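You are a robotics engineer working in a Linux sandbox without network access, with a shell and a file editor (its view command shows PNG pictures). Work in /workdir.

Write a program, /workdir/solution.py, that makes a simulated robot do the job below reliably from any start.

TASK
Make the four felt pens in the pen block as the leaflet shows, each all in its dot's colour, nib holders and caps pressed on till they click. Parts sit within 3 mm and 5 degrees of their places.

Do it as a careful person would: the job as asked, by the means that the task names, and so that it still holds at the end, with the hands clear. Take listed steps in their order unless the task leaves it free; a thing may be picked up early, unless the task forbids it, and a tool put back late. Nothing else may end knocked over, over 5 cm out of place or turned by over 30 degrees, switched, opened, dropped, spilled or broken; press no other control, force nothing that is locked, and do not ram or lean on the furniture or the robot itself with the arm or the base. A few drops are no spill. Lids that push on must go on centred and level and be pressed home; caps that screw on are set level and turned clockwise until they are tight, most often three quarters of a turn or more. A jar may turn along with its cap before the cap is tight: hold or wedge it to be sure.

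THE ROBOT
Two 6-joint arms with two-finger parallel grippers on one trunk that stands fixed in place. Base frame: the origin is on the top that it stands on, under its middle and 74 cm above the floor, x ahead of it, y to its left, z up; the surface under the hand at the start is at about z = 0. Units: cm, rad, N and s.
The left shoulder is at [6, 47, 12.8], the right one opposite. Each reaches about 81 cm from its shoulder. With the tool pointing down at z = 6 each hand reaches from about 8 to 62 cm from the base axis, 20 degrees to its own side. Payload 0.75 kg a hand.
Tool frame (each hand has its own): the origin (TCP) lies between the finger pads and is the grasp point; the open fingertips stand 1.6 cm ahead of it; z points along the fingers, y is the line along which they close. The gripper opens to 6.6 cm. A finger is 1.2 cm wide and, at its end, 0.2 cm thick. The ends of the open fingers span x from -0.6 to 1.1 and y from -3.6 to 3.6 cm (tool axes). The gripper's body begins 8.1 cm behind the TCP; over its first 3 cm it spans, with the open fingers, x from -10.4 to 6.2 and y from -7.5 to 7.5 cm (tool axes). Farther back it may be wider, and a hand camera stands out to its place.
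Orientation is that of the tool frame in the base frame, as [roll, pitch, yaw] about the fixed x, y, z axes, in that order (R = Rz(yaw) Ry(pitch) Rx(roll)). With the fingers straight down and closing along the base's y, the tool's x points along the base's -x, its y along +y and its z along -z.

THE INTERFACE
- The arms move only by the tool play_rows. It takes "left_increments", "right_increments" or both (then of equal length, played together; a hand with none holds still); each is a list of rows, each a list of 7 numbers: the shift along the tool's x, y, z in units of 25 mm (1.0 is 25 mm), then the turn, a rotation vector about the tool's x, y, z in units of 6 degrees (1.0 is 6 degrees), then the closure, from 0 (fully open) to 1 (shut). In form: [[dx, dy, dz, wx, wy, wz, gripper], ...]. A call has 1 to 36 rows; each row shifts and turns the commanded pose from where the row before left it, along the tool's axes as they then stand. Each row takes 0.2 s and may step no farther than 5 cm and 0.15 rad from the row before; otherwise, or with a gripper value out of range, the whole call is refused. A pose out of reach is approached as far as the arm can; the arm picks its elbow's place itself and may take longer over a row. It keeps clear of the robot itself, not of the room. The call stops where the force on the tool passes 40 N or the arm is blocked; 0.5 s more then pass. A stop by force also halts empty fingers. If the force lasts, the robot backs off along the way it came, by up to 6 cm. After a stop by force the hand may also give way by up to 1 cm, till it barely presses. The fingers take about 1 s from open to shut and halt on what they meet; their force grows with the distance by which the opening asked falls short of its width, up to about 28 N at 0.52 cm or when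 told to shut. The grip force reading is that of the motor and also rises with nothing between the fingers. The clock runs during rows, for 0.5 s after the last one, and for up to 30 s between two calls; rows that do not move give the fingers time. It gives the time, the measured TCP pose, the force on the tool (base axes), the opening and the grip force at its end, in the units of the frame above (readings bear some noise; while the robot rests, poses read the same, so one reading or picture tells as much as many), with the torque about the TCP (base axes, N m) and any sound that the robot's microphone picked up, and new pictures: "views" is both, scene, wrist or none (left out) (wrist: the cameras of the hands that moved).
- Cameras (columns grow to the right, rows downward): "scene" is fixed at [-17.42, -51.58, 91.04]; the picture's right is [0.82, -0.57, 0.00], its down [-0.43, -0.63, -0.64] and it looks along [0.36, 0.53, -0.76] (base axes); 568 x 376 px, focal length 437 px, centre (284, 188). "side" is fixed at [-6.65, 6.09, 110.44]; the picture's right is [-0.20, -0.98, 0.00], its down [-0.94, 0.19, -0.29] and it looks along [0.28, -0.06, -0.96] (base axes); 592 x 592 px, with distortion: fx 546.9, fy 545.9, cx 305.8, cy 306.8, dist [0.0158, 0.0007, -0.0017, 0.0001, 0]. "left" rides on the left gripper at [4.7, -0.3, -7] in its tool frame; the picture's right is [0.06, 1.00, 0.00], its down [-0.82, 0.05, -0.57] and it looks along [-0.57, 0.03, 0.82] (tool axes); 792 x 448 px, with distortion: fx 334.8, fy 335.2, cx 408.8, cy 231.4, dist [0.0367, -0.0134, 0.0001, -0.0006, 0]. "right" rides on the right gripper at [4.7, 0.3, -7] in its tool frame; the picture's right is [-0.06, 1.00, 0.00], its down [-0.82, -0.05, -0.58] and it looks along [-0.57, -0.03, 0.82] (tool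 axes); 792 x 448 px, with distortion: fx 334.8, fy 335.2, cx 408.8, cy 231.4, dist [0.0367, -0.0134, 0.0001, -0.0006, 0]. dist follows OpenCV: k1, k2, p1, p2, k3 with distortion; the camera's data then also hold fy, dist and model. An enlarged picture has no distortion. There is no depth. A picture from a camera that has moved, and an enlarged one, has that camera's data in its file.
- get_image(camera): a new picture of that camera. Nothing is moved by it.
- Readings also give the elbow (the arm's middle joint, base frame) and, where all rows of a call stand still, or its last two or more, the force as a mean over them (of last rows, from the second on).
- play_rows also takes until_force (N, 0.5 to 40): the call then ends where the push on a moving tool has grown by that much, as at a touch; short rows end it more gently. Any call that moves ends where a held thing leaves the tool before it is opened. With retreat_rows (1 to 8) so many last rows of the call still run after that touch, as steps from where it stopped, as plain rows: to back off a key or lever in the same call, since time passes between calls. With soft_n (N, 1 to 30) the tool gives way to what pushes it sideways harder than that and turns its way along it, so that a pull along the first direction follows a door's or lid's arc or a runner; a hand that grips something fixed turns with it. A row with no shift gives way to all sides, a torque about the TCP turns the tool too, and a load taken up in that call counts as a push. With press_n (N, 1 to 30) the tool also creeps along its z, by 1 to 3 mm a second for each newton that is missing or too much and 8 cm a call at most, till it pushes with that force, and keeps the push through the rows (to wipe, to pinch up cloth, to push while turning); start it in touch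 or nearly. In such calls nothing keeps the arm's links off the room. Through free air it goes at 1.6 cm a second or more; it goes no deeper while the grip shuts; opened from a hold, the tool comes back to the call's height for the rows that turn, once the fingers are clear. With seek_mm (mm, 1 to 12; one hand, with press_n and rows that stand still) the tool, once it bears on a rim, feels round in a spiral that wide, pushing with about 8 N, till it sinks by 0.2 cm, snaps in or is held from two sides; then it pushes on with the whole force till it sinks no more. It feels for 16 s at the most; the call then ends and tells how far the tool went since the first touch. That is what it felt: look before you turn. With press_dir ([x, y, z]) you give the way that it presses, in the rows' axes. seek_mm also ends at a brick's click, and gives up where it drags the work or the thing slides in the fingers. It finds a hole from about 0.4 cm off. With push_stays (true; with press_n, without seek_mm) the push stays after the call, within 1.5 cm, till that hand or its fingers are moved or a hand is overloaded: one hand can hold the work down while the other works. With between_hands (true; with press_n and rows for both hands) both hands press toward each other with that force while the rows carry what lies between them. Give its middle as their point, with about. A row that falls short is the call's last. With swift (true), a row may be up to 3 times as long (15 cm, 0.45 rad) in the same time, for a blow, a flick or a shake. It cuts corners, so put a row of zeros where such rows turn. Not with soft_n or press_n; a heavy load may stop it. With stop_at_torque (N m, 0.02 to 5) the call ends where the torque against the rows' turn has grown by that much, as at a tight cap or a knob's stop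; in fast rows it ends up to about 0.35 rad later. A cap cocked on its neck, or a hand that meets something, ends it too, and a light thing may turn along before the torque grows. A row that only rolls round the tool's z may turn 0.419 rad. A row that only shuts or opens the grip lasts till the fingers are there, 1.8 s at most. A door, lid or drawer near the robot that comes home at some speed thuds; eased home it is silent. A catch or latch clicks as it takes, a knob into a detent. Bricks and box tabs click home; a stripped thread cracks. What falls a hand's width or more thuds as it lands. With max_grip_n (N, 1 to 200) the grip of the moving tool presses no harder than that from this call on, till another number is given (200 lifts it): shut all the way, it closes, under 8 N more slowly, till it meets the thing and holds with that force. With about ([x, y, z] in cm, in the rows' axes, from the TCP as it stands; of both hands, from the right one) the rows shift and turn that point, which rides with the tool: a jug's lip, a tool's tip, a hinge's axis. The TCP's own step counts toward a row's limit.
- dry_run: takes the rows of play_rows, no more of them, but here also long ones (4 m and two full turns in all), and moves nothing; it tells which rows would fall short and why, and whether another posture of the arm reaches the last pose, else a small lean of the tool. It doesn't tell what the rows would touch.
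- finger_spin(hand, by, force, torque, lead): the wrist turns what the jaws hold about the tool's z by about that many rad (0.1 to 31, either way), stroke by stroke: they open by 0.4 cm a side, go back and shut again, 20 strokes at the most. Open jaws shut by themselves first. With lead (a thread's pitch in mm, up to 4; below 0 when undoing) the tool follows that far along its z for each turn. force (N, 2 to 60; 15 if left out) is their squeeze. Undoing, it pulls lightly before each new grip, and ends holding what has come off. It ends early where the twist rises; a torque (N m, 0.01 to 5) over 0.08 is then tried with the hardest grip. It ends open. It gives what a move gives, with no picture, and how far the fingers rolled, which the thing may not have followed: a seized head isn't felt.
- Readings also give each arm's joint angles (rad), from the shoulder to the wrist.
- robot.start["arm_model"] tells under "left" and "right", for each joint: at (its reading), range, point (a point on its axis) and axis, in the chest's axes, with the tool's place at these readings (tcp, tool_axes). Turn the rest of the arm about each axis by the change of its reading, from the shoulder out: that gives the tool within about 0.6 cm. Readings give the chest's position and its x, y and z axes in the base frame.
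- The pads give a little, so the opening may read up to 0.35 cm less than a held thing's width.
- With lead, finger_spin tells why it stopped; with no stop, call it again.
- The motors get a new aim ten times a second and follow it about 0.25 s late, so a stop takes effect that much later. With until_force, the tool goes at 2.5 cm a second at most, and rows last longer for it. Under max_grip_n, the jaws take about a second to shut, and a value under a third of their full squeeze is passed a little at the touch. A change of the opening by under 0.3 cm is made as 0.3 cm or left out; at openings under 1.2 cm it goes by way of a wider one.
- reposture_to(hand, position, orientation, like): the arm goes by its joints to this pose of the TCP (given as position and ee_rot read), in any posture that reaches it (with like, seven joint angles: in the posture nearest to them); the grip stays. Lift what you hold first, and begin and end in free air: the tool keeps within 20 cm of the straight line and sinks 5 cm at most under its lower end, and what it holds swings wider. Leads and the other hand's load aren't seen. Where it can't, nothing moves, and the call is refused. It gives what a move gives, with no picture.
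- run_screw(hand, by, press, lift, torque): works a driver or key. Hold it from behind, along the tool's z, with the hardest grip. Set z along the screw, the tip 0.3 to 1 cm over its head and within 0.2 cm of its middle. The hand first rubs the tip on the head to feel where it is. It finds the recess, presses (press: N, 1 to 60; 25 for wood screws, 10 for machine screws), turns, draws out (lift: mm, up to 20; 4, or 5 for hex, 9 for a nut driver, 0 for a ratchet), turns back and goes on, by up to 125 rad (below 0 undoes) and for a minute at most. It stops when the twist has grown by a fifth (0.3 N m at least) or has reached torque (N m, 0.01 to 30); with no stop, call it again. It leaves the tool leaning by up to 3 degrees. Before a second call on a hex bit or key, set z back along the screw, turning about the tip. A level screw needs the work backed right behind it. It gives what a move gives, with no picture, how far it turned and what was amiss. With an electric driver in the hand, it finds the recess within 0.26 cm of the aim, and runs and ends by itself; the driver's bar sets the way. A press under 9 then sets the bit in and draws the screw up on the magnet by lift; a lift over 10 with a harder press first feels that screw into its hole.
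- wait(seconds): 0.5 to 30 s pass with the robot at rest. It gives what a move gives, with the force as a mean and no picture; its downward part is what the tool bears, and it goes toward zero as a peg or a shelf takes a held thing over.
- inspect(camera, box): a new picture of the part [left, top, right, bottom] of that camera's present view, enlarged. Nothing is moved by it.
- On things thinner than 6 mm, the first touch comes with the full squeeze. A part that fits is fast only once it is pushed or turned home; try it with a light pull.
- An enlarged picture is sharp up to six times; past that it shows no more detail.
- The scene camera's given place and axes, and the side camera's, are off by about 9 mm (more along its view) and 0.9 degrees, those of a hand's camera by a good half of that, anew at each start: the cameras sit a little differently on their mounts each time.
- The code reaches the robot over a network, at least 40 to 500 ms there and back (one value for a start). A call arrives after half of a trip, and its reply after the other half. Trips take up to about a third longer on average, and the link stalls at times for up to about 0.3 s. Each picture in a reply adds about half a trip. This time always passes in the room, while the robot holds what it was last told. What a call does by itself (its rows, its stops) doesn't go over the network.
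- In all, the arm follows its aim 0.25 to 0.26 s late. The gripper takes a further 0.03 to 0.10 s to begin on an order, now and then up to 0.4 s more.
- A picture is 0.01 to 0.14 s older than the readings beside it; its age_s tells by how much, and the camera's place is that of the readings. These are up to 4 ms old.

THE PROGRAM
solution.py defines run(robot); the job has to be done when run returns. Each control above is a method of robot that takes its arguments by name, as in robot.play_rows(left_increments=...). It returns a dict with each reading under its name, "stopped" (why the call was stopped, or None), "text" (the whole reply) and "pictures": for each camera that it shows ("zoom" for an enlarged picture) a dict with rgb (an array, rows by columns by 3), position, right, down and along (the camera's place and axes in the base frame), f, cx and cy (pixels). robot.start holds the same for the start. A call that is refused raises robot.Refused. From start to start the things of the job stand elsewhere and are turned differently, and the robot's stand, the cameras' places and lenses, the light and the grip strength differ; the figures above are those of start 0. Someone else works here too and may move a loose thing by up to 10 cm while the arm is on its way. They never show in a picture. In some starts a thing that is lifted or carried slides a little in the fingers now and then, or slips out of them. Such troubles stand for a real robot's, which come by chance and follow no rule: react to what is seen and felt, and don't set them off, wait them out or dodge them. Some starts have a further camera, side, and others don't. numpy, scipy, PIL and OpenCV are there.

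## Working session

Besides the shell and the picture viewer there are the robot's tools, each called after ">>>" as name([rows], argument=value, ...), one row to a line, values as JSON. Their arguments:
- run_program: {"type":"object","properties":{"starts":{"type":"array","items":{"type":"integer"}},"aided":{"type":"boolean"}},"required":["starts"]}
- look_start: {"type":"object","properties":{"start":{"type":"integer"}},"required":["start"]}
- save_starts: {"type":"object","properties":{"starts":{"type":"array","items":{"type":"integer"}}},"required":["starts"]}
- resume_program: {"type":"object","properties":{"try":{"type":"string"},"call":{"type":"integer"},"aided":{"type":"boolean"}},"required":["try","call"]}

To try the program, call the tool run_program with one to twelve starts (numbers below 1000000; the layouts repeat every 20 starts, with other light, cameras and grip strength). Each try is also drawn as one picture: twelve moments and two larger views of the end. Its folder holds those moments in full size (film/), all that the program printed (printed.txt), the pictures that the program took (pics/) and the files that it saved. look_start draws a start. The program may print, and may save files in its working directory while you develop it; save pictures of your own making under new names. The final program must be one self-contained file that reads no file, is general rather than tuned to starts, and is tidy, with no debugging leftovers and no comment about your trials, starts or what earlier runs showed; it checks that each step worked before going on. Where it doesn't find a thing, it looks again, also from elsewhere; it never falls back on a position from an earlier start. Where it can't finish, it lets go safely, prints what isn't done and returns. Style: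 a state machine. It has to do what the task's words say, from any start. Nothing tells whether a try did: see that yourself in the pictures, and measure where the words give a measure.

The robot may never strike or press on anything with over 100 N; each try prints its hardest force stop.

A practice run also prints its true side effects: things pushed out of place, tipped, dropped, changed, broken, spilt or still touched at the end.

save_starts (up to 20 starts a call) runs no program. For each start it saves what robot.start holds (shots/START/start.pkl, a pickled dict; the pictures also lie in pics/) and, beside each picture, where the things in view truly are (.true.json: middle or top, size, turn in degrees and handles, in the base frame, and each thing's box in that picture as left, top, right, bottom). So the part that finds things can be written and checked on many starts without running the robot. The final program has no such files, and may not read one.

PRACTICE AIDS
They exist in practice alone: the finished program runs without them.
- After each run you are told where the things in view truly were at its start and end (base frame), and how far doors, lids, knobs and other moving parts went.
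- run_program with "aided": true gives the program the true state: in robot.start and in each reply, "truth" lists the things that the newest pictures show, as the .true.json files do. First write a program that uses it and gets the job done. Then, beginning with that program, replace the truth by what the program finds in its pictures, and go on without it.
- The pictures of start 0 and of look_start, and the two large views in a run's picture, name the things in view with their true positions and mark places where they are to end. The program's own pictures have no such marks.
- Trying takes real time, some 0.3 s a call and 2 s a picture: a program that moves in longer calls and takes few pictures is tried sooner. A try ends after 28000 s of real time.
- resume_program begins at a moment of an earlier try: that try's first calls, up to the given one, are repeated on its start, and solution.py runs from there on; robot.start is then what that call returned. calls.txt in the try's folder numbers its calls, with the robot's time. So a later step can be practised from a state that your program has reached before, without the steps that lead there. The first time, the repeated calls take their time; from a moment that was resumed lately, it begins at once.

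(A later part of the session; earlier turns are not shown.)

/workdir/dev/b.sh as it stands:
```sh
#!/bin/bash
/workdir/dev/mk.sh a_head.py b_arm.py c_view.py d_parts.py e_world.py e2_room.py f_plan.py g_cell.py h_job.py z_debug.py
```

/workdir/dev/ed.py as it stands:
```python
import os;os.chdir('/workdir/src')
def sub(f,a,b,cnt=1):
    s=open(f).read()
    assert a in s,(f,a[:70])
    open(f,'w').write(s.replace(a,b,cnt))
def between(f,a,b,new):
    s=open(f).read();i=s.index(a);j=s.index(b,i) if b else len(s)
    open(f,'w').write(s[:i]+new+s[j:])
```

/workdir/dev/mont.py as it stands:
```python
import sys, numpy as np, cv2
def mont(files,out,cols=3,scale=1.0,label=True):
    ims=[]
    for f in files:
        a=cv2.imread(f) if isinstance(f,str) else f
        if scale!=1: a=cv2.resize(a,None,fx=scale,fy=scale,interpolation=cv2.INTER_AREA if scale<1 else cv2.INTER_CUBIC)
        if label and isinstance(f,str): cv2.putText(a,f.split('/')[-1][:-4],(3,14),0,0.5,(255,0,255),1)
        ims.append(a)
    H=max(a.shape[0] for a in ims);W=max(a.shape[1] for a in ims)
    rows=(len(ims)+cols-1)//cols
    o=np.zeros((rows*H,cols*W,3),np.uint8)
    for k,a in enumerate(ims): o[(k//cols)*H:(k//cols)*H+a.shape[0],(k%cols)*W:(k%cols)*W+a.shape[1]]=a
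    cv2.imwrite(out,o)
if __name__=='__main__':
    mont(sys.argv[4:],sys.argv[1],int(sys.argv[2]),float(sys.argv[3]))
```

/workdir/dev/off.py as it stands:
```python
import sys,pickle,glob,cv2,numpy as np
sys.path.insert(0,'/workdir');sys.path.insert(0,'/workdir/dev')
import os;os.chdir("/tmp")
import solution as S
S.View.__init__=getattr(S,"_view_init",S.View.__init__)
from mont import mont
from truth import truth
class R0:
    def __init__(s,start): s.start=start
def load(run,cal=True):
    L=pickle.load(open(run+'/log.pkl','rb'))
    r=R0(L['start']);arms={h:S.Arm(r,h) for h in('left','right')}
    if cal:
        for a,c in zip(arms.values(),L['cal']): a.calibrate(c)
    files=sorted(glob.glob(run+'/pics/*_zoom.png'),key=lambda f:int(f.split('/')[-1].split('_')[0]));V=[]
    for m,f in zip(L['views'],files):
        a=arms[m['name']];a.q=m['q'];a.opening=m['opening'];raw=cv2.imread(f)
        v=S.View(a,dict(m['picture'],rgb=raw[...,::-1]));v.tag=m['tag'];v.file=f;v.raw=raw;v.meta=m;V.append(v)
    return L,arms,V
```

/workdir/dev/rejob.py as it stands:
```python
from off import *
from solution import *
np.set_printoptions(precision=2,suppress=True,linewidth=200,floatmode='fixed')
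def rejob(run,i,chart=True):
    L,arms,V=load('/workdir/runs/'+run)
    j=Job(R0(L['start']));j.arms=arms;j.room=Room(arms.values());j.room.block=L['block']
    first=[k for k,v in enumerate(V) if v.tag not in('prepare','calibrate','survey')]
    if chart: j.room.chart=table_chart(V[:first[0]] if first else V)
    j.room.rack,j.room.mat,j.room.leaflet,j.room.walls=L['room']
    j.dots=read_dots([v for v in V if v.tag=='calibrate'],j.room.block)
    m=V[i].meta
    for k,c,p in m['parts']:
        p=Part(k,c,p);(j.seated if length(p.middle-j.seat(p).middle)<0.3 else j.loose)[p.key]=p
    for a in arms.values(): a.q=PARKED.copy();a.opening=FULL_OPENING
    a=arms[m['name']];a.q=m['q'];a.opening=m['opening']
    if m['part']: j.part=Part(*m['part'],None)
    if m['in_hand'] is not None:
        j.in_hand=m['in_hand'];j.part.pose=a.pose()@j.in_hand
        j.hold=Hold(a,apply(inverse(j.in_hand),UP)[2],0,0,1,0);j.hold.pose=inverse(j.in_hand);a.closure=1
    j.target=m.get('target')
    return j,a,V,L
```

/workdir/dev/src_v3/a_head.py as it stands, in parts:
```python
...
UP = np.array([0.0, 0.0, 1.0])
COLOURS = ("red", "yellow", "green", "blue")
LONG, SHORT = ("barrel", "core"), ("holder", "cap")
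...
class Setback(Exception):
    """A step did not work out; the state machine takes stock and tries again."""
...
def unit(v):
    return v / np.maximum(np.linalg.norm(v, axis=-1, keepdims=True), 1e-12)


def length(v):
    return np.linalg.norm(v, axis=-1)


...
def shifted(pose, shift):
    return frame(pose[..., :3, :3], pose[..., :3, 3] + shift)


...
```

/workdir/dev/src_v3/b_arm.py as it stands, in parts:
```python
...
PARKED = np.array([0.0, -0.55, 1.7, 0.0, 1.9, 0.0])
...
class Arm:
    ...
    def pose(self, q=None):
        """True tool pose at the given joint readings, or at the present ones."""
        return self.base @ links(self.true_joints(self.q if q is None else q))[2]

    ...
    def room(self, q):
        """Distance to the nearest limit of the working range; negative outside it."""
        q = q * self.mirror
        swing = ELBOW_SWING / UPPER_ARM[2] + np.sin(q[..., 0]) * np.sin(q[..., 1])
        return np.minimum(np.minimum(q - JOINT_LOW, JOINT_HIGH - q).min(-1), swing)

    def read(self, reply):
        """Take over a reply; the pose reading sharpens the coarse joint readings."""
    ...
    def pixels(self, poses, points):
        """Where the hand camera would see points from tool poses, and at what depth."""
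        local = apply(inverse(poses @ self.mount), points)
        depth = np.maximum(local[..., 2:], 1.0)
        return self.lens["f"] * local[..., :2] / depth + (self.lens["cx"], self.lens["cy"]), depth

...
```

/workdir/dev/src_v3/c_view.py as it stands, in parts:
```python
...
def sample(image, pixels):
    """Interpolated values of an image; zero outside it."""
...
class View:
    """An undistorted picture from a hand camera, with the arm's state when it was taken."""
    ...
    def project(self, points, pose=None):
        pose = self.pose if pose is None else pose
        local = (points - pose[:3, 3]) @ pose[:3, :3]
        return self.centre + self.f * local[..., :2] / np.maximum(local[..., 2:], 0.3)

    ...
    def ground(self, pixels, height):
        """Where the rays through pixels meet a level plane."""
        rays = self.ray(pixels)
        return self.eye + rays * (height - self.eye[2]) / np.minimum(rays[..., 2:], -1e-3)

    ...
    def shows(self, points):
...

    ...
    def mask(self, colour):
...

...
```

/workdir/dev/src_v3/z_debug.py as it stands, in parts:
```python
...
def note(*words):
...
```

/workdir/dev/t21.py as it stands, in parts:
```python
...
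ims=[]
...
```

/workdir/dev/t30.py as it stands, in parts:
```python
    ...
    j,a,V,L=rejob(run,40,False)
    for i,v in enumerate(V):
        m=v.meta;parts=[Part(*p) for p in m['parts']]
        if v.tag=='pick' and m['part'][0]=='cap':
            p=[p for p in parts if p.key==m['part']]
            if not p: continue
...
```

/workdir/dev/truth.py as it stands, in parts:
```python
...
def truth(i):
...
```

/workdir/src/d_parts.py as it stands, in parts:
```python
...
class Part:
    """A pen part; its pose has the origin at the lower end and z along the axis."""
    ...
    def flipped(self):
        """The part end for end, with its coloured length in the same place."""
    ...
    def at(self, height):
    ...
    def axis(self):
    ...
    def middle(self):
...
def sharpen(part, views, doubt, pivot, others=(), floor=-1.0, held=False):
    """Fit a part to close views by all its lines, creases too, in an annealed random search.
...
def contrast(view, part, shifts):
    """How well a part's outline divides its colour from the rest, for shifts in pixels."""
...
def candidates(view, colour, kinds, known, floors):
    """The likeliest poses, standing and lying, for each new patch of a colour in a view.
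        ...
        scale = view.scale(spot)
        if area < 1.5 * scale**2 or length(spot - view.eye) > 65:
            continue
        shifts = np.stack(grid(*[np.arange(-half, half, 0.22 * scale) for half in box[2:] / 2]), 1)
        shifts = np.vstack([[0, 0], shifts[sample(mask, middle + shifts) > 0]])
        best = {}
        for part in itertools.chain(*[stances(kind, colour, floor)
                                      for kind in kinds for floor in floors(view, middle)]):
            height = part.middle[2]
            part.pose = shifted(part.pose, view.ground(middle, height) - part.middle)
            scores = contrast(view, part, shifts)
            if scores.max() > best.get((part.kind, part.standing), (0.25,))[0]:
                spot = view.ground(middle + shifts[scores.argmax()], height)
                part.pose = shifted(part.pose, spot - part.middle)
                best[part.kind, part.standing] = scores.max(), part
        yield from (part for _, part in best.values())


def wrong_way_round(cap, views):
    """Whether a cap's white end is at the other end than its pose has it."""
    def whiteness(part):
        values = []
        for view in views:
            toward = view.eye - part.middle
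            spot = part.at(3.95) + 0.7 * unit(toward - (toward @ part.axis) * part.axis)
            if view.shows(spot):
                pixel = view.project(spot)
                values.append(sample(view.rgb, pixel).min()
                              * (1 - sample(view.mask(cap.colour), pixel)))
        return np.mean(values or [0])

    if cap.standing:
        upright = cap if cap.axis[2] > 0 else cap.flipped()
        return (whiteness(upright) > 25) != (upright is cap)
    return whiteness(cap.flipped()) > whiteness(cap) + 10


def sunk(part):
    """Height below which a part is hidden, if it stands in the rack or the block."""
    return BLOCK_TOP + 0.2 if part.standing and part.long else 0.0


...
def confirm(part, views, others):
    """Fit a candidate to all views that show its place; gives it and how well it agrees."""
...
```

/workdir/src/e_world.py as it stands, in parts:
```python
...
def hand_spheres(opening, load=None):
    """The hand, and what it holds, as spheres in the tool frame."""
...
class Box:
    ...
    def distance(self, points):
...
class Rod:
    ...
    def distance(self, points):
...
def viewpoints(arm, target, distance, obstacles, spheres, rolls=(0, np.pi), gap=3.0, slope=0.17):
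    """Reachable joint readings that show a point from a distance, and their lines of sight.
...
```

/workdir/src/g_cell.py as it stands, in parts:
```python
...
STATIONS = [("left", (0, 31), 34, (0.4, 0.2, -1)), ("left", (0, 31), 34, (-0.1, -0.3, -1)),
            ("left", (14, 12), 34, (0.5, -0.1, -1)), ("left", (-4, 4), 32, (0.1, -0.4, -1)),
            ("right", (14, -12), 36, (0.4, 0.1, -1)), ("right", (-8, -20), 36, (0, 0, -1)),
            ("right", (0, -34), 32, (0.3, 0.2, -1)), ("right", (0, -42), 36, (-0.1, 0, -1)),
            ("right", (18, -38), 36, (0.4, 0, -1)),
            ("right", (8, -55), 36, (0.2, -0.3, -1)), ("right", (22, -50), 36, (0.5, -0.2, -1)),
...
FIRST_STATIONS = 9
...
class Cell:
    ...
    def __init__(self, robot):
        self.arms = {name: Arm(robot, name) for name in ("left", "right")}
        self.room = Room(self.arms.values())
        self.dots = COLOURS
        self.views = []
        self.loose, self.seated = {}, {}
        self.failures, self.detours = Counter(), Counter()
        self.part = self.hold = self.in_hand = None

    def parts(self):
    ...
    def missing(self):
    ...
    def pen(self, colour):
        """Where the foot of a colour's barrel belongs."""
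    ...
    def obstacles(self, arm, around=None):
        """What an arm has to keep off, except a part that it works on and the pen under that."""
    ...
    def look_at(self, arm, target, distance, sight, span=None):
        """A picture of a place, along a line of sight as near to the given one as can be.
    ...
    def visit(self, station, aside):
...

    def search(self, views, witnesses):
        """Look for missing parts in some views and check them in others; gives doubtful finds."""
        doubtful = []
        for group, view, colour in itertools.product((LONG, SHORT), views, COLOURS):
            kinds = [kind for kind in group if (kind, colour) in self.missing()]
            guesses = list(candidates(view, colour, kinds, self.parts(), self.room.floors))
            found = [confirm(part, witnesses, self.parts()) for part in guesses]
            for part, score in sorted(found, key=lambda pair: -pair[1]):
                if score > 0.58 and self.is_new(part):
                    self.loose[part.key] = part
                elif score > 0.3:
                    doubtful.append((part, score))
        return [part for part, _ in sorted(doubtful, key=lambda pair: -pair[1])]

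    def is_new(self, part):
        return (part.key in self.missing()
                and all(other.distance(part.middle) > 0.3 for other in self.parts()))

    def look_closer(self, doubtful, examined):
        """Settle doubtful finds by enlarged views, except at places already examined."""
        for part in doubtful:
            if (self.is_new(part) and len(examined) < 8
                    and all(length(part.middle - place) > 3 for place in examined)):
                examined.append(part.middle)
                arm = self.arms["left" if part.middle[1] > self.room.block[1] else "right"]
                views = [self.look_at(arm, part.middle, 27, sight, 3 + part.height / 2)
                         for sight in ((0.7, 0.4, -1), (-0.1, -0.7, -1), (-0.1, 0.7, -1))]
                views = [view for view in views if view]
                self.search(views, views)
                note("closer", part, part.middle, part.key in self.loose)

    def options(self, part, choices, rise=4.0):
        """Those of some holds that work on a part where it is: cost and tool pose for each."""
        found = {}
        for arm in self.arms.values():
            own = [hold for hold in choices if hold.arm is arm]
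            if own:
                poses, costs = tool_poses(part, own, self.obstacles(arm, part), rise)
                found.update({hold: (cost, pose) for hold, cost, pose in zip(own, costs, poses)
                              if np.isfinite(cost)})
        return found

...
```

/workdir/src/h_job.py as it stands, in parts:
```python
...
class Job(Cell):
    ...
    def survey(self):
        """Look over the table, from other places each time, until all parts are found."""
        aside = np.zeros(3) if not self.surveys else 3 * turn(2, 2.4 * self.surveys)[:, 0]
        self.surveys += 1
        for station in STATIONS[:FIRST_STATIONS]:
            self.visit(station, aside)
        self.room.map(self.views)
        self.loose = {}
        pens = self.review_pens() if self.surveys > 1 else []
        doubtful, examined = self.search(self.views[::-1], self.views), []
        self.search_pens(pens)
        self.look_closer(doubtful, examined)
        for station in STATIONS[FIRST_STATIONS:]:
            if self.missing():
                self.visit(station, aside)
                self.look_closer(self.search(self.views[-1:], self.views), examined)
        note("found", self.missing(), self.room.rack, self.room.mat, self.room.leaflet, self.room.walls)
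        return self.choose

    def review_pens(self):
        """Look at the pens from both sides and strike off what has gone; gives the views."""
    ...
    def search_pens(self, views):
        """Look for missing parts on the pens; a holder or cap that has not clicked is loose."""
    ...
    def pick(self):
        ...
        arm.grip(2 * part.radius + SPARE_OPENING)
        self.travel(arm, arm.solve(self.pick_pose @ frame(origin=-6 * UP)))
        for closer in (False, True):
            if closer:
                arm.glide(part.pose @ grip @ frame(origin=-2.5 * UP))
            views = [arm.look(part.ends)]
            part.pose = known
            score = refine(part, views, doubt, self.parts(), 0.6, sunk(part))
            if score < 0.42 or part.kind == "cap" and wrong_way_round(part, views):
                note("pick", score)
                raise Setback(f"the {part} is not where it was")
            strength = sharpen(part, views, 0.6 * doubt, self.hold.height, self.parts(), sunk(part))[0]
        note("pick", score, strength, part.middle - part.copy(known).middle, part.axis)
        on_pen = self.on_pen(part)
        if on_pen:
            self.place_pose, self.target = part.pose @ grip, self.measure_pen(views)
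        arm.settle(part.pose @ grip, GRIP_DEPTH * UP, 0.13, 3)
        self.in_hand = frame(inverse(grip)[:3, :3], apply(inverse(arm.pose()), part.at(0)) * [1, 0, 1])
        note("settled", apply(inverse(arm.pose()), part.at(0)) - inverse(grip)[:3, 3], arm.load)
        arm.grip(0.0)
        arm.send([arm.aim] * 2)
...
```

```bash
cd /workdir/dev; python3 - <<'EOF'
s=open('off.py').read()
i=s.index("    files=sorted")
s=s[:i]+'''    files=sorted(glob.glob(run+'/pics/*_zoom.png'),key=lambda f:int(f.split('/')[-1].split('_')[0]))
    return L,arms,Lazy(L['views'],files,arms)
import functools
class Lazy:
    def __init__(s,metas,files,arms): s.metas,s.files,s.arms=metas,files,arms;s.get=functools.lru_cache(70)(s.make)
    def __len__(s): return min(len(s.metas),len(s.files))
    def make(s,i):
        m,f=s.metas[i],s.files[i];a=s.arms[m['name']];keep=a.q,a.opening;a.q=m['q'];a.opening=m['opening'];raw=cv2.imread(f)
        v=S.View(a,dict(m['picture'],rgb=raw[...,::-1]));v.tag=m['tag'];v.file=f;v.raw=raw;v.meta=m;a.q,a.opening=keep;return v
    def __getitem__(s,i):
        r=range(len(s))[i]
        return [s.get(k) for k in r] if isinstance(i,slice) else s.get(r)
'''
open('off.py','w').write(s)
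s=open('rejob.py').read()
s=s.replace("first=[k for k,v in enumerate(V) if v.tag not in","first=[k for k,v in enumerate(V.metas) if v['tag'] not in").replace("[v for v in V if v.tag=='calibrate']","[V[k] for k,v in enumerate(V.metas) if v['tag']=='calibrate']")
open('rejob.py','w').write(s)
s=open('t30.py').read()
s=s.replace("for i,v in enumerate(V):\n        m=v.meta;","for i,m in enumerate(V.metas):\n        ").replace("if v.tag=='pick' and m['part'][0]=='cap':\n","if m['tag']=='pick' and m['part'][0]=='cap':\n            v=V[i]\n")
open('t30.py','w').write(s)
EOF
python3 t30.py 016_start24 016_start26 016_start27 016_start28 016_start29
```

```text
24 112 r L 0.95 0.72  [0.07 0.09 0.08] | 24 113 r L 0.90 0.71  [ 0.05 -0.06 -0.05] | 24 118 y S 1.00 0.74  [-0.01 -0.04  0.00] | 24 119 y S 0.84 0.75  [ 0.02 -0.02 -0.03] | 24 134 y S 0.97 0.72  [-0.01 -0.06 -0.11] | 24 135 y S 0.91 0.70  [ 0.01  0.03 -0.05] | 24 140 g S 0.64 0.73  [ 0.04  0.03 -0.06] | 24 152 g S 0.77 0.66  [0.01 0.10 0.09] | 24 153 g S 0.42 0.70  [-0.06  0.01 -0.02] | 24 165 g S 0.96 0.66  [-0.03 -0.02  0.09] | 24 166 g S 0.95 0.68  [ 0.01 -0.01  0.08] | 24 171 b L 0.95 0.74  [ 0.01 -0.02 -0.06] | 24 172 b L 0.00 0.11  [ 0.00 -0.63  0.23] | 24 184 b L 0.94 0.72  [-0.04  0.11  0.02] | 24 185 b L 0.96 0.76  [-0.11 -0.05  0.02] | 
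26 248 y L 0.89 0.67  [-0.04  0.25 -0.28] | 26 249 y L 0.72 0.63 W [ 0.10  0.15 -0.01] | 26 273 y L 0.97 0.70  [-0.02  0.14  0.08] | 26 274 y L 0.91 0.68  [ 0.04  0.08 -0.04] | 26 303 y S 0.94 0.63  [ 0.04  0.03 -0.06] | 26 327 y S 0.77 0.66  [ 0.12 -0.05 -0.13] | 26 351 y S 0.93 0.64  [-0.06  0.06 -0.07] | 26 352 y S 0.90 0.66  [0.02 0.03 0.02] | 26 355 g L 0.93 0.77  [-0.04  0.41 -0.28] | 26 356 g L 0.89 0.72  [ 0.02  0.07 -0.01] | 26 361 b L 0.82 0.72  [-0.05  0.27 -0.11] | 26 362 b L 0.81 0.72  [ 0.02  0.15 -0.04] | 
27 101 r L 0.95 0.76  [-0.15 -0.07  0.11] | 27 102 r L 0.97 0.75  [-0.05  0.06 -0.06] | 27 109 y S 0.98 0.75  [ 0.04 -0.02 -0.05] | 27 121 y S 0.98 0.70  [ 0.04 -0.01  0.11] | 27 122 y S 0.90 0.71  [-0.00 -0.02 -0.05] | 27 127 g S 0.79 0.71  [ 0.08  0.09 -0.03] | 27 128 g S 0.59 0.65  [-0.04 -0.01  0.15] | 27 156 b L 0.96 0.77  [ 0.01  0.06 -0.03] | 27 157 b L 0.98 0.76  [-0.17 -0.00  0.12] | 27 196 r S 0.92 0.65  [0.18 0.09 0.29] | 27 197 r S 0.82 0.66  [0.03 0.00 0.03] | 
28 293 r L 0.94 0.78  [-0.30 -0.14  0.15] | 28 294 r L 0.79 0.79  [-0.02 -0.11 -0.03] | 28 318 g L 0.77 0.69  [-0.05 -0.12  0.04] | 28 319 g L 0.77 0.70  [-0.17 -0.10 -0.27] | 28 346 g L 0.94 0.69  [-0.04 -0.05  0.03] | 28 347 g L 0.78 0.69  [-0.05 -0.09 -0.03] | 28 352 b L 0.80 0.75  [-0.06  0.03 -0.01] | 28 353 b L 0.56 0.73  [-0.01  0.10 -0.05] | 28 358 r L 0.98 0.77  [-0.09 -0.01  0.27] | 28 359 r L 1.00 0.77  [ 0.01 -0.02  0.16] | 28 361 r L 0.90 0.76  [ 0.02  0.24 -0.12] | 28 362 r L 0.80 0.76  [ 0.01  0.10 -0.05] | 
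29 105 r L 0.89 0.74  [-0.07 -0.08  0.12] | 29 106 r L 0.68 0.73  [ 0.00 -0.09 -0.08] | 29 111 y S 0.94 0.78  [ 0.26  0.27 -0.09] | 29 123 y S 0.95 0.73  [ 0.14  0.01 -0.08] | 29 124 y S 0.97 0.69  [-0.02 -0.02 -0.08] | 29 129 g S 0.83 0.75  [0.15 0.11 0.01] | 29 141 g S 0.88 0.67  [-0.02  0.16  0.16] | 29 142 g S 0.55 0.71  [-0.00 -0.01 -0.04] | 29 154 g S 0.94 0.68  [-0.00  0.00  0.05] | 29 155 g S 0.96 0.70  [0.04 0.00 0.06] | 29 160 b L 0.95 0.76  [-0.08 -0.04  0.01] | 29 161 b L 0.99 0.74  [0.02 0.01 0.10] | 29 179 b S 0.79 0.81  [ 0.13 -0.10  0.21] | 29 260 b S 0.72 0.79  [0.08 0.00 0.27] | 29 295 r S 0.88 0.79  [0.07 0.07 0.20] | 
```

```bash
cd /workdir/dev; python3 - <<'EOF'
from ed import *
between('d_parts.py','def wrong_way_round','def sunk','''def wrong_way_round(cap, views):
    """Whether a cap's white end is at the other end than its pose has it."""
    def whiteness(part, view):
        toward = unit(view.eye - part.middle)
        spot = part.at(3.95) + 0.7 * unit(toward - (toward @ part.axis) * part.axis)
        if toward @ part.axis < -0.4 or not view.shows(spot):
            return 30.0
        pixel = view.project(spot)
        return sample(view.rgb, pixel).min() * (1 - sample(view.mask(cap.colour), pixel))

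    return sum(whiteness(cap.flipped(), view) - whiteness(cap, view) - 5 for view in views) > 0


''')
sub('h_job.py','''            if score < 0.42 or part.kind == "cap" and wrong_way_round(part, views):
                note("pick", score)
                raise Setback(f"the {part} is not where it was")
            strength = sharpen(part, views, 0.6 * doubt, self.hold.height, self.parts(), sunk(part))[0]
''','''            strength, _ = sharpen(part, views, 0.6 * doubt, self.hold.height, self.parts(), sunk(part))
            if score + strength < 0.95 or part.kind == "cap" and wrong_way_round(part, views):
                note("pick", score, strength)
                raise Setback(f"the {part} is not where it was")
''')
EOF
./b.sh; cat t23.py; python3 t30.py 016_start24 016_start25 016_start26 016_start27 016_start28 016_start29 015_start20 015_start21 015_start23| tr '|' '\n' | grep W; grep -h "^v[0-9]* pick" ../runs/01[56]*/notes.txt | awk 'NF>4{print $3+$4, $0}' | sort -n | head -8
```

```text
2065 ../solution.py
from rejob import *
name={'barrel':'pen barrel','core':'ink core','holder':'nib holder','cap':'jumbo cap'}
for run in sys.argv[1:]:
    st=int(run.split('start')[1]);T=truth(st%20)
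    L,arms,V=load('/workdir/runs/'+run)
    J=Job(R0(L['start']));J.room.block=L['block'];n=[i for i,v in enumerate(V) if v.tag=='survey'][0]+9
    J.views=V[:n];J.room.map(J.views)
    cf=S.confirm;ALL=[]
    def cf2(p,vs,o):
        r=cf(p,vs,o);ALL.append(r);return r
    S.confirm=cf2
    d=J.search(J.views[::-1],J.views);S.confirm=cf
    ok=lambda p:length(p.middle-T[p.colour+' '+name[p.kind]]['centre'])<1.5
    right={p.key:max(s for q,s in ALL if q is p) for p in J.loose.values()}
    print(run,'missing',J.missing(),'wrong',[str(p) for p in J.loose.values() if not ok(p)],'lowest right %.2f'%min(right.values()),'highest wrong',[('%.2f'%s,str(p)) for p,s in sorted(ALL,key=lambda x:-x[1]) if not ok(p)][:2],'doubtful',[(str(p),bool(ok(p))) for p in d if J.is_new(p)],flush=True)
0.85 v264 pick 0.49 0.36 [-0.08  0.13  0.33] [-0.43 -0.90 -0.02]
0.98 v106 pick 0.43 0.55 [-0.07 -0.64 -0.12] [0.04 1.00 0.01]
1.09 v34 pick 0.53 0.56 [ 0.10 -0.18 -0.03] [-0.03  0.05  1.00]
1.11 v45 pick 0.54 0.57 [ 0.11 -0.17 -0.05] [-0.02  0.03  1.00]
1.13 v34 pick 0.59 0.54 [ 0.09 -0.23  0.08] [-0.05  0.07  1.00]
1.17 v353 pick 0.48 0.69 [-0.01  0.21 -0.26] [ 0.44 -0.89  0.11]
1.26 v121 pick 0.64 0.62 [-0.01 -0.01  0.06] [-0.95  0.31  0.00]
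1.26 v92 pick 0.63 0.63 [0.12 0.31 0.28] [ 0.01 -0.00  1.00]
```

```bash
cd /workdir/dev; python3 - <<'EOF'
s=open('t23.py').read()
s=s.replace("n=[i for i,v in enumerate(V) if v.tag=='survey'][0]+9","n=[i for i,v in enumerate(V.metas) if v['tag']=='survey'][0]+9")
s+='''    for i,m in enumerate(V.metas):
        if m['tag']=='pick' and m['part'][0]=='cap' and m['part'] in J.loose:
            p=[Part(*p) for p in m['parts'] if p[:2]==m['part']]
            q=J.loose[m['part']]
            if p and length(p[0].middle-q.middle)<1 and p[0].axis@q.axis<0.9: print('   FLIP?',i,q,p[0].axis,q.axis)
'''
open('t23.py','w').write(s)
EOF
(python3 t23.py 016_start24 016_start25 016_start26 015_start20 015_start21 > /tmp/a.txt &  python3 t23.py 016_start27 016_start28 016_start29 015_start22 015_start23 > /tmp/b.txt; wait); cat /tmp/a.txt /tmp/b.txt | cut -c1-330
```

```text
016_start24 missing [] wrong [] lowest right 0.66 highest wrong [('0.47', 'blue holder'), ('0.47', 'blue holder')] doubtful []
016_start25 missing [] wrong [] lowest right 0.71 highest wrong [('0.54', 'green holder'), ('0.53', 'blue core')] doubtful []
016_start26 missing [] wrong [] lowest right 0.64 highest wrong [('0.53', 'blue cap'), ('0.51', 'yellow cap')] doubtful []
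015_start20 missing [] wrong [] lowest right 0.70 highest wrong [('0.51', 'red cap'), ('0.51', 'blue holder')] doubtful []
015_start21 missing [] wrong [] lowest right 0.67 highest wrong [('0.51', 'yellow cap'), ('0.50', 'red core')] doubtful []
016_start27 missing [('holder', 'green')] wrong [] lowest right 0.65 highest wrong [('0.64', 'yellow core'), ('0.53', 'green holder')] doubtful [('green holder', True), ('green holder', True), ('green holder', True), ('green holder', True), ('green holder', True), ('green holder', False)]
016_start28 missing [] wrong [] lowest right 0.65 highest wrong [('0.69', 'red holder'), ('0.49', 'green holder')] doubtful []
016_start29 missing [('holder', 'blue')] wrong [] lowest right 0.74 highest wrong [('0.53', 'blue holder'), ('0.52', 'red barrel')] doubtful [('blue holder', False), ('blue holder', False), ('blue holder', False)]
015_start22 missing [('barrel', 'blue')] wrong [] lowest right 0.73 highest wrong [('0.55', 'red holder'), ('0.55', 'blue cap')] doubtful [('blue barrel', False), ('blue barrel', False), ('blue barrel', False), ('blue barrel', False), ('blue barrel', False), ('blue barrel', False), ('blue barrel', False), ('blue barrel', False)]
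015_start23 missing [] wrong [] lowest right 0.73 highest wrong [('0.54', 'red holder'), ('0.52', 'blue core')] doubtful []
```

```bash
cd /workdir/dev; python3 -c "
from truth import truth
print(truth(2)['blue pen barrel']['centre'])"; python3 t21.py 015_start22 25 blue barrel "$(python3 -c "
from truth import truth
print(truth(2)['blue pen barrel']['centre'])")" | cut -c1-200
```

```text
[30.0, 33.5, 5.3]
17 True [32.08 34.52  5.25] -> [31.97 34.41  5.25] [ 0.00 -0.00  1.00] 0.08 [np.float64(0.0), np.float64(0.0), np.float64(0.44), np.float64(0.0)]
```

View /tmp/ov.png

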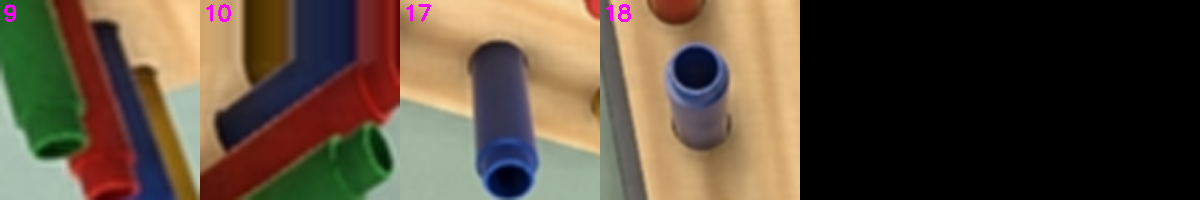

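```bash
cd /workdir/dev; python3 - <<'EOF'
from ed import *
sub('d_parts.py','''            height = part.middle[2]
            part.pose = shifted(part.pose, view.ground(middle, height) - part.middle)
            scores = contrast(view, part, shifts)
            if scores.max() > best.get((part.kind, part.standing), (0.25,))[0]:
                spot = view.ground(middle + shifts[scores.argmax()], height)
                part.pose = shifted(part.pose, spot - part.middle)
''','''            anchor = part.height * (0.8 if part.standing and part.long else 0.5)
            height = part.at(anchor)[2]
            part.pose = shifted(part.pose, view.ground(middle, height) - part.at(anchor))
            scores = contrast(view, part, shifts)
            if scores.max() > best.get((part.kind, part.standing), (0.25,))[0]:
                spot = view.ground(middle + shifts[scores.argmax()], height)
                part.pose = shifted(part.pose, spot - part.at(anchor))
''')
EOF
./b.sh; python3 t21.py 015_start22 25 blue barrel "[30,33.5,5.3]" | cut -c1-200; (python3 t23.py 016_start24 016_start25 016_start26 015_start20 015_start21 > /tmp/a.txt &  python3 t23.py 016_start27 016_start28 016_start29 015_start22 015_start23 > /tmp/b.txt; wait); cat /tmp/a.txt /tmp/b.txt | cut -c1-230
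```

```text
2066 ../solution.py
17 True [29.80 33.42  5.25] -> [29.75 33.40  5.29] [0.00 0.00 1.00] 0.50 [np.float64(0.42), np.float64(0.11), np.float64(0.49), np.float64(0.13)]
18 True [29.70 33.00  5.25] -> [29.74 33.37  5.30] [0.00 0.00 1.00] 0.51 [np.float64(0.42), np.float64(0.11), np.float64(0.49), np.float64(0.13)]
016_start24 missing [] wrong [] lowest right 0.66 highest wrong [('0.47', 'blue holder'), ('0.47', 'blue holder')] doubtful []
016_start25 missing [] wrong [] lowest right 0.72 highest wrong [('0.54', 'green holder'), ('0.52', 'red cap')] doubtful []
016_start26 missing [] wrong [] lowest right 0.65 highest wrong [('0.53', 'blue cap'), ('0.51', 'yellow cap')] doubtful []
015_start20 missing [] wrong [] lowest right 0.69 highest wrong [('0.51', 'red cap'), ('0.51', 'blue holder')] doubtful []
015_start21 missing [] wrong [] lowest right 0.67 highest wrong [('0.60', 'yellow core'), ('0.51', 'yellow cap')] doubtful []
016_start27 missing [('holder', 'green')] wrong [] lowest right 0.65 highest wrong [('0.62', 'yellow core'), ('0.53', 'green holder')] doubtful [('green holder', True), ('green holder', True), ('green holder', True), ('green holde
016_start28 missing [] wrong [] lowest right 0.64 highest wrong [('0.69', 'red holder'), ('0.49', 'green holder')] doubtful []
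016_start29 missing [('holder', 'blue')] wrong [] lowest right 0.74 highest wrong [('0.53', 'blue holder'), ('0.52', 'red barrel')] doubtful [('blue holder', False), ('blue holder', False), ('blue holder', False)]
015_start22 missing [('barrel', 'blue')] wrong [] lowest right 0.72 highest wrong [('0.55', 'red holder'), ('0.55', 'blue cap')] doubtful [('blue barrel', True), ('blue barrel', True), ('blue barrel', False), ('blue barrel', False
015_start23 missing [] wrong [] lowest right 0.72 highest wrong [('0.54', 'red holder'), ('0.52', 'blue core')] doubtful []
```

```bash
cd /workdir/dev; python3 - <<'EOF'
from ed import *
between('g_cell.py','    def search(self','    def options(','''    def search(self, views, witnesses):
        """Look for missing parts in some views and check them in others."""
        for group, view, colour in itertools.product((LONG, SHORT), views, COLOURS):
            kinds = [kind for kind in group if (kind, colour) in self.missing()]
            guesses = candidates(view, colour, kinds, self.parts(), self.room.floors)
            self.finds += [confirm(part, witnesses, self.parts()) for part in guesses]
            self.accept(0.58)

    def open_finds(self, least_score):
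        """Finds of parts that are still missing, where no other part is; the best first."""
        for part, score in sorted(self.finds, key=lambda find: -find[1]):
            if (score > least_score and part.key in self.missing()
                    and all(other.distance(part.middle) > 0.3 for other in self.parts())):
                yield part

    def accept(self, least_score):
        for part in self.open_finds(least_score):
            self.loose[part.key] = part

    def look_closer(self):
        """Settle doubtful finds by enlarged views, except at places already examined."""
        for part in self.open_finds(0.3):
            if len(self.examined) < 8 and all(length(part.middle - place) > 3
                                              for place in self.examined):
                self.examined.append(part.middle)
                arm = self.arms["left" if part.middle[1] > self.room.block[1] else "right"]
                views = [self.look_at(arm, part.middle, 27, sight, 3 + part.height / 2)
                         for sight in ((0.7, 0.4, -1), (-0.1, -0.7, -1), (-0.1, 0.7, -1))]
                views = [view for view in views if view]
                self.search(views, views)
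                note("closer", part, part.middle, part.key in self.loose)

''')
sub('g_cell.py','''        self.views = []
        self.loose''','''        self.views, self.finds, self.examined = [], [], []
        self.loose''')
sub('h_job.py','''        self.loose = {}
        pens = self.review_pens() if self.surveys > 1 else []
        doubtful, examined = self.search(self.views[::-1], self.views), []
        self.search_pens(pens)
        self.look_closer(doubtful, examined)
        for station in STATIONS[FIRST_STATIONS:]:
            if self.missing():
                self.visit(station, aside)
                self.look_closer(self.search(self.views[-1:], self.views), examined)
''','''        self.loose, self.finds, self.examined = {}, [], []
        pens = self.review_pens() if self.surveys > 1 else []
        self.search(self.views[::-1], self.views)
        self.search_pens(pens)
        self.look_closer()
        for station in STATIONS[FIRST_STATIONS:]:
            if self.missing():
                self.visit(station, aside)
                self.search(self.views[-1:], self.views)
                self.look_closer()
        if self.surveys > 1:
            self.accept(0.47)
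''')
s=open('/workdir/dev/t23.py').read()
s=s.replace("d=J.search(J.views[::-1],J.views);","J.search(J.views[::-1],J.views);d=list(J.open_finds(0.3))[:4];").replace(" if J.is_new(p)]","]")
open('/workdir/dev/t23.py','w').write(s)
EOF
./b.sh; python3 t23.py 016_start29 015_start22 | cut -c1-300; sed -n '/def survey/,/def review_pens/p' ../src/h_job.py
```

```text
2070 ../solution.py
016_start29 missing [('holder', 'blue')] wrong [] lowest right 0.74 highest wrong [('0.53', 'blue holder'), ('0.52', 'red barrel')] doubtful [('blue holder', False), ('blue holder', False), ('blue holder', False)]
015_start22 missing [('barrel', 'blue')] wrong [] lowest right 0.72 highest wrong [('0.55', 'red holder'), ('0.55', 'blue cap')] doubtful [('blue barrel', True), ('blue barrel', True), ('blue barrel', False), ('blue barrel', False)]
    def survey(self):
        """Look over the table, from other places each time, until all parts are found."""
        aside = np.zeros(3) if not self.surveys else 3 * turn(2, 2.4 * self.surveys)[:, 0]
        self.surveys += 1
        for station in STATIONS[:FIRST_STATIONS]:
            self.visit(station, aside)
        self.room.map(self.views)
        self.loose, self.finds, self.examined = {}, [], []
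        pens = self.review_pens() if self.surveys > 1 else []
        self.search(self.views[::-1], self.views)
        self.search_pens(pens)
        self.look_closer()
        for station in STATIONS[FIRST_STATIONS:]:
            if self.missing():
                self.visit(station, aside)
                self.search(self.views[-1:], self.views)
                self.look_closer()
        if self.surveys > 1:
            self.accept(0.47)
        note("found", self.missing(), self.room.rack, self.room.mat, self.room.leaflet, self.room.walls)
        return self.choose

    def review_pens(self):
```

```bash
cd /workdir/dev; cat > t31.py <<'EOF'
from rejob import *
for run,i in (('016_start27',143),('016_start26',300),('016_start28',300),('016_start24',180)):
    j,a,V,L=rejob(run,i,False)
    for name,side in (("left", -0.4), ("right", 0.4)):
        arm=j.arms[name];t=np.r_[j.room.block[:2],11.0]
        q,lines=viewpoints(arm,t,27,j.obstacles(arm),hand_spheres(3.0),slope=0.36)
        cost=(np.arccos(np.clip(lines @ unit(np.array([1,side,-1.])), -1, 1))+ 0.06 * np.abs(q - PARKED).sum(1) + 0.08 * np.abs(q[:, 3]))
        k=cost.argmin();pts=np.array([j.pen(c)+z*UP for c in COLOURS for z in (4,13.7)])
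        print(run,name,len(q),lines[k],np.int32(arm.pixels(arm.pose(q[k]),pts)[0]).tolist())
EOF
python3 t31.py
```

```text
016_start27 left 53 [ 0.52 -0.49 -0.70] [[487, 0], [500, 101], [433, 40], [434, 137], [389, 74], [383, 165], [354, 101], [343, 187]]
016_start27 right 28 [ 0.50  0.49 -0.71] [[461, 103], [473, 187], [426, 75], [434, 165], [383, 41], [384, 136], [330, -1], [319, 99]]
016_start26 left 39 [ 0.36 -0.35 -0.87] [[480, 11], [500, 69], [431, 55], [434, 118], [390, 91], [383, 158], [355, 122], [340, 190]]
016_start26 right 37 [ 0.44  0.24 -0.87] [[475, 107], [494, 174], [431, 85], [440, 152], [382, 62], [377, 126], [326, 35], [304, 96]]
016_start28 left 51 [ 0.51 -0.49 -0.70] [[487, -3], [498, 98], [433, 38], [433, 135], [390, 72], [383, 163], [355, 100], [344, 185]]
016_start28 right 29 [ 0.51  0.49 -0.71] [[462, 100], [474, 185], [426, 73], [434, 163], [383, 39], [383, 135], [329, -1], [318, 99]]
016_start24 left 44 [ 0.51 -0.49 -0.71] [[487, -4], [498, 97], [433, 38], [433, 134], [390, 72], [383, 163], [356, 100], [344, 185]]
016_start24 right 31 [ 0.51  0.50 -0.70] [[462, 98], [474, 184], [426, 71], [434, 162], [383, 38], [383, 135], [328, -2], [318, 100]]
```

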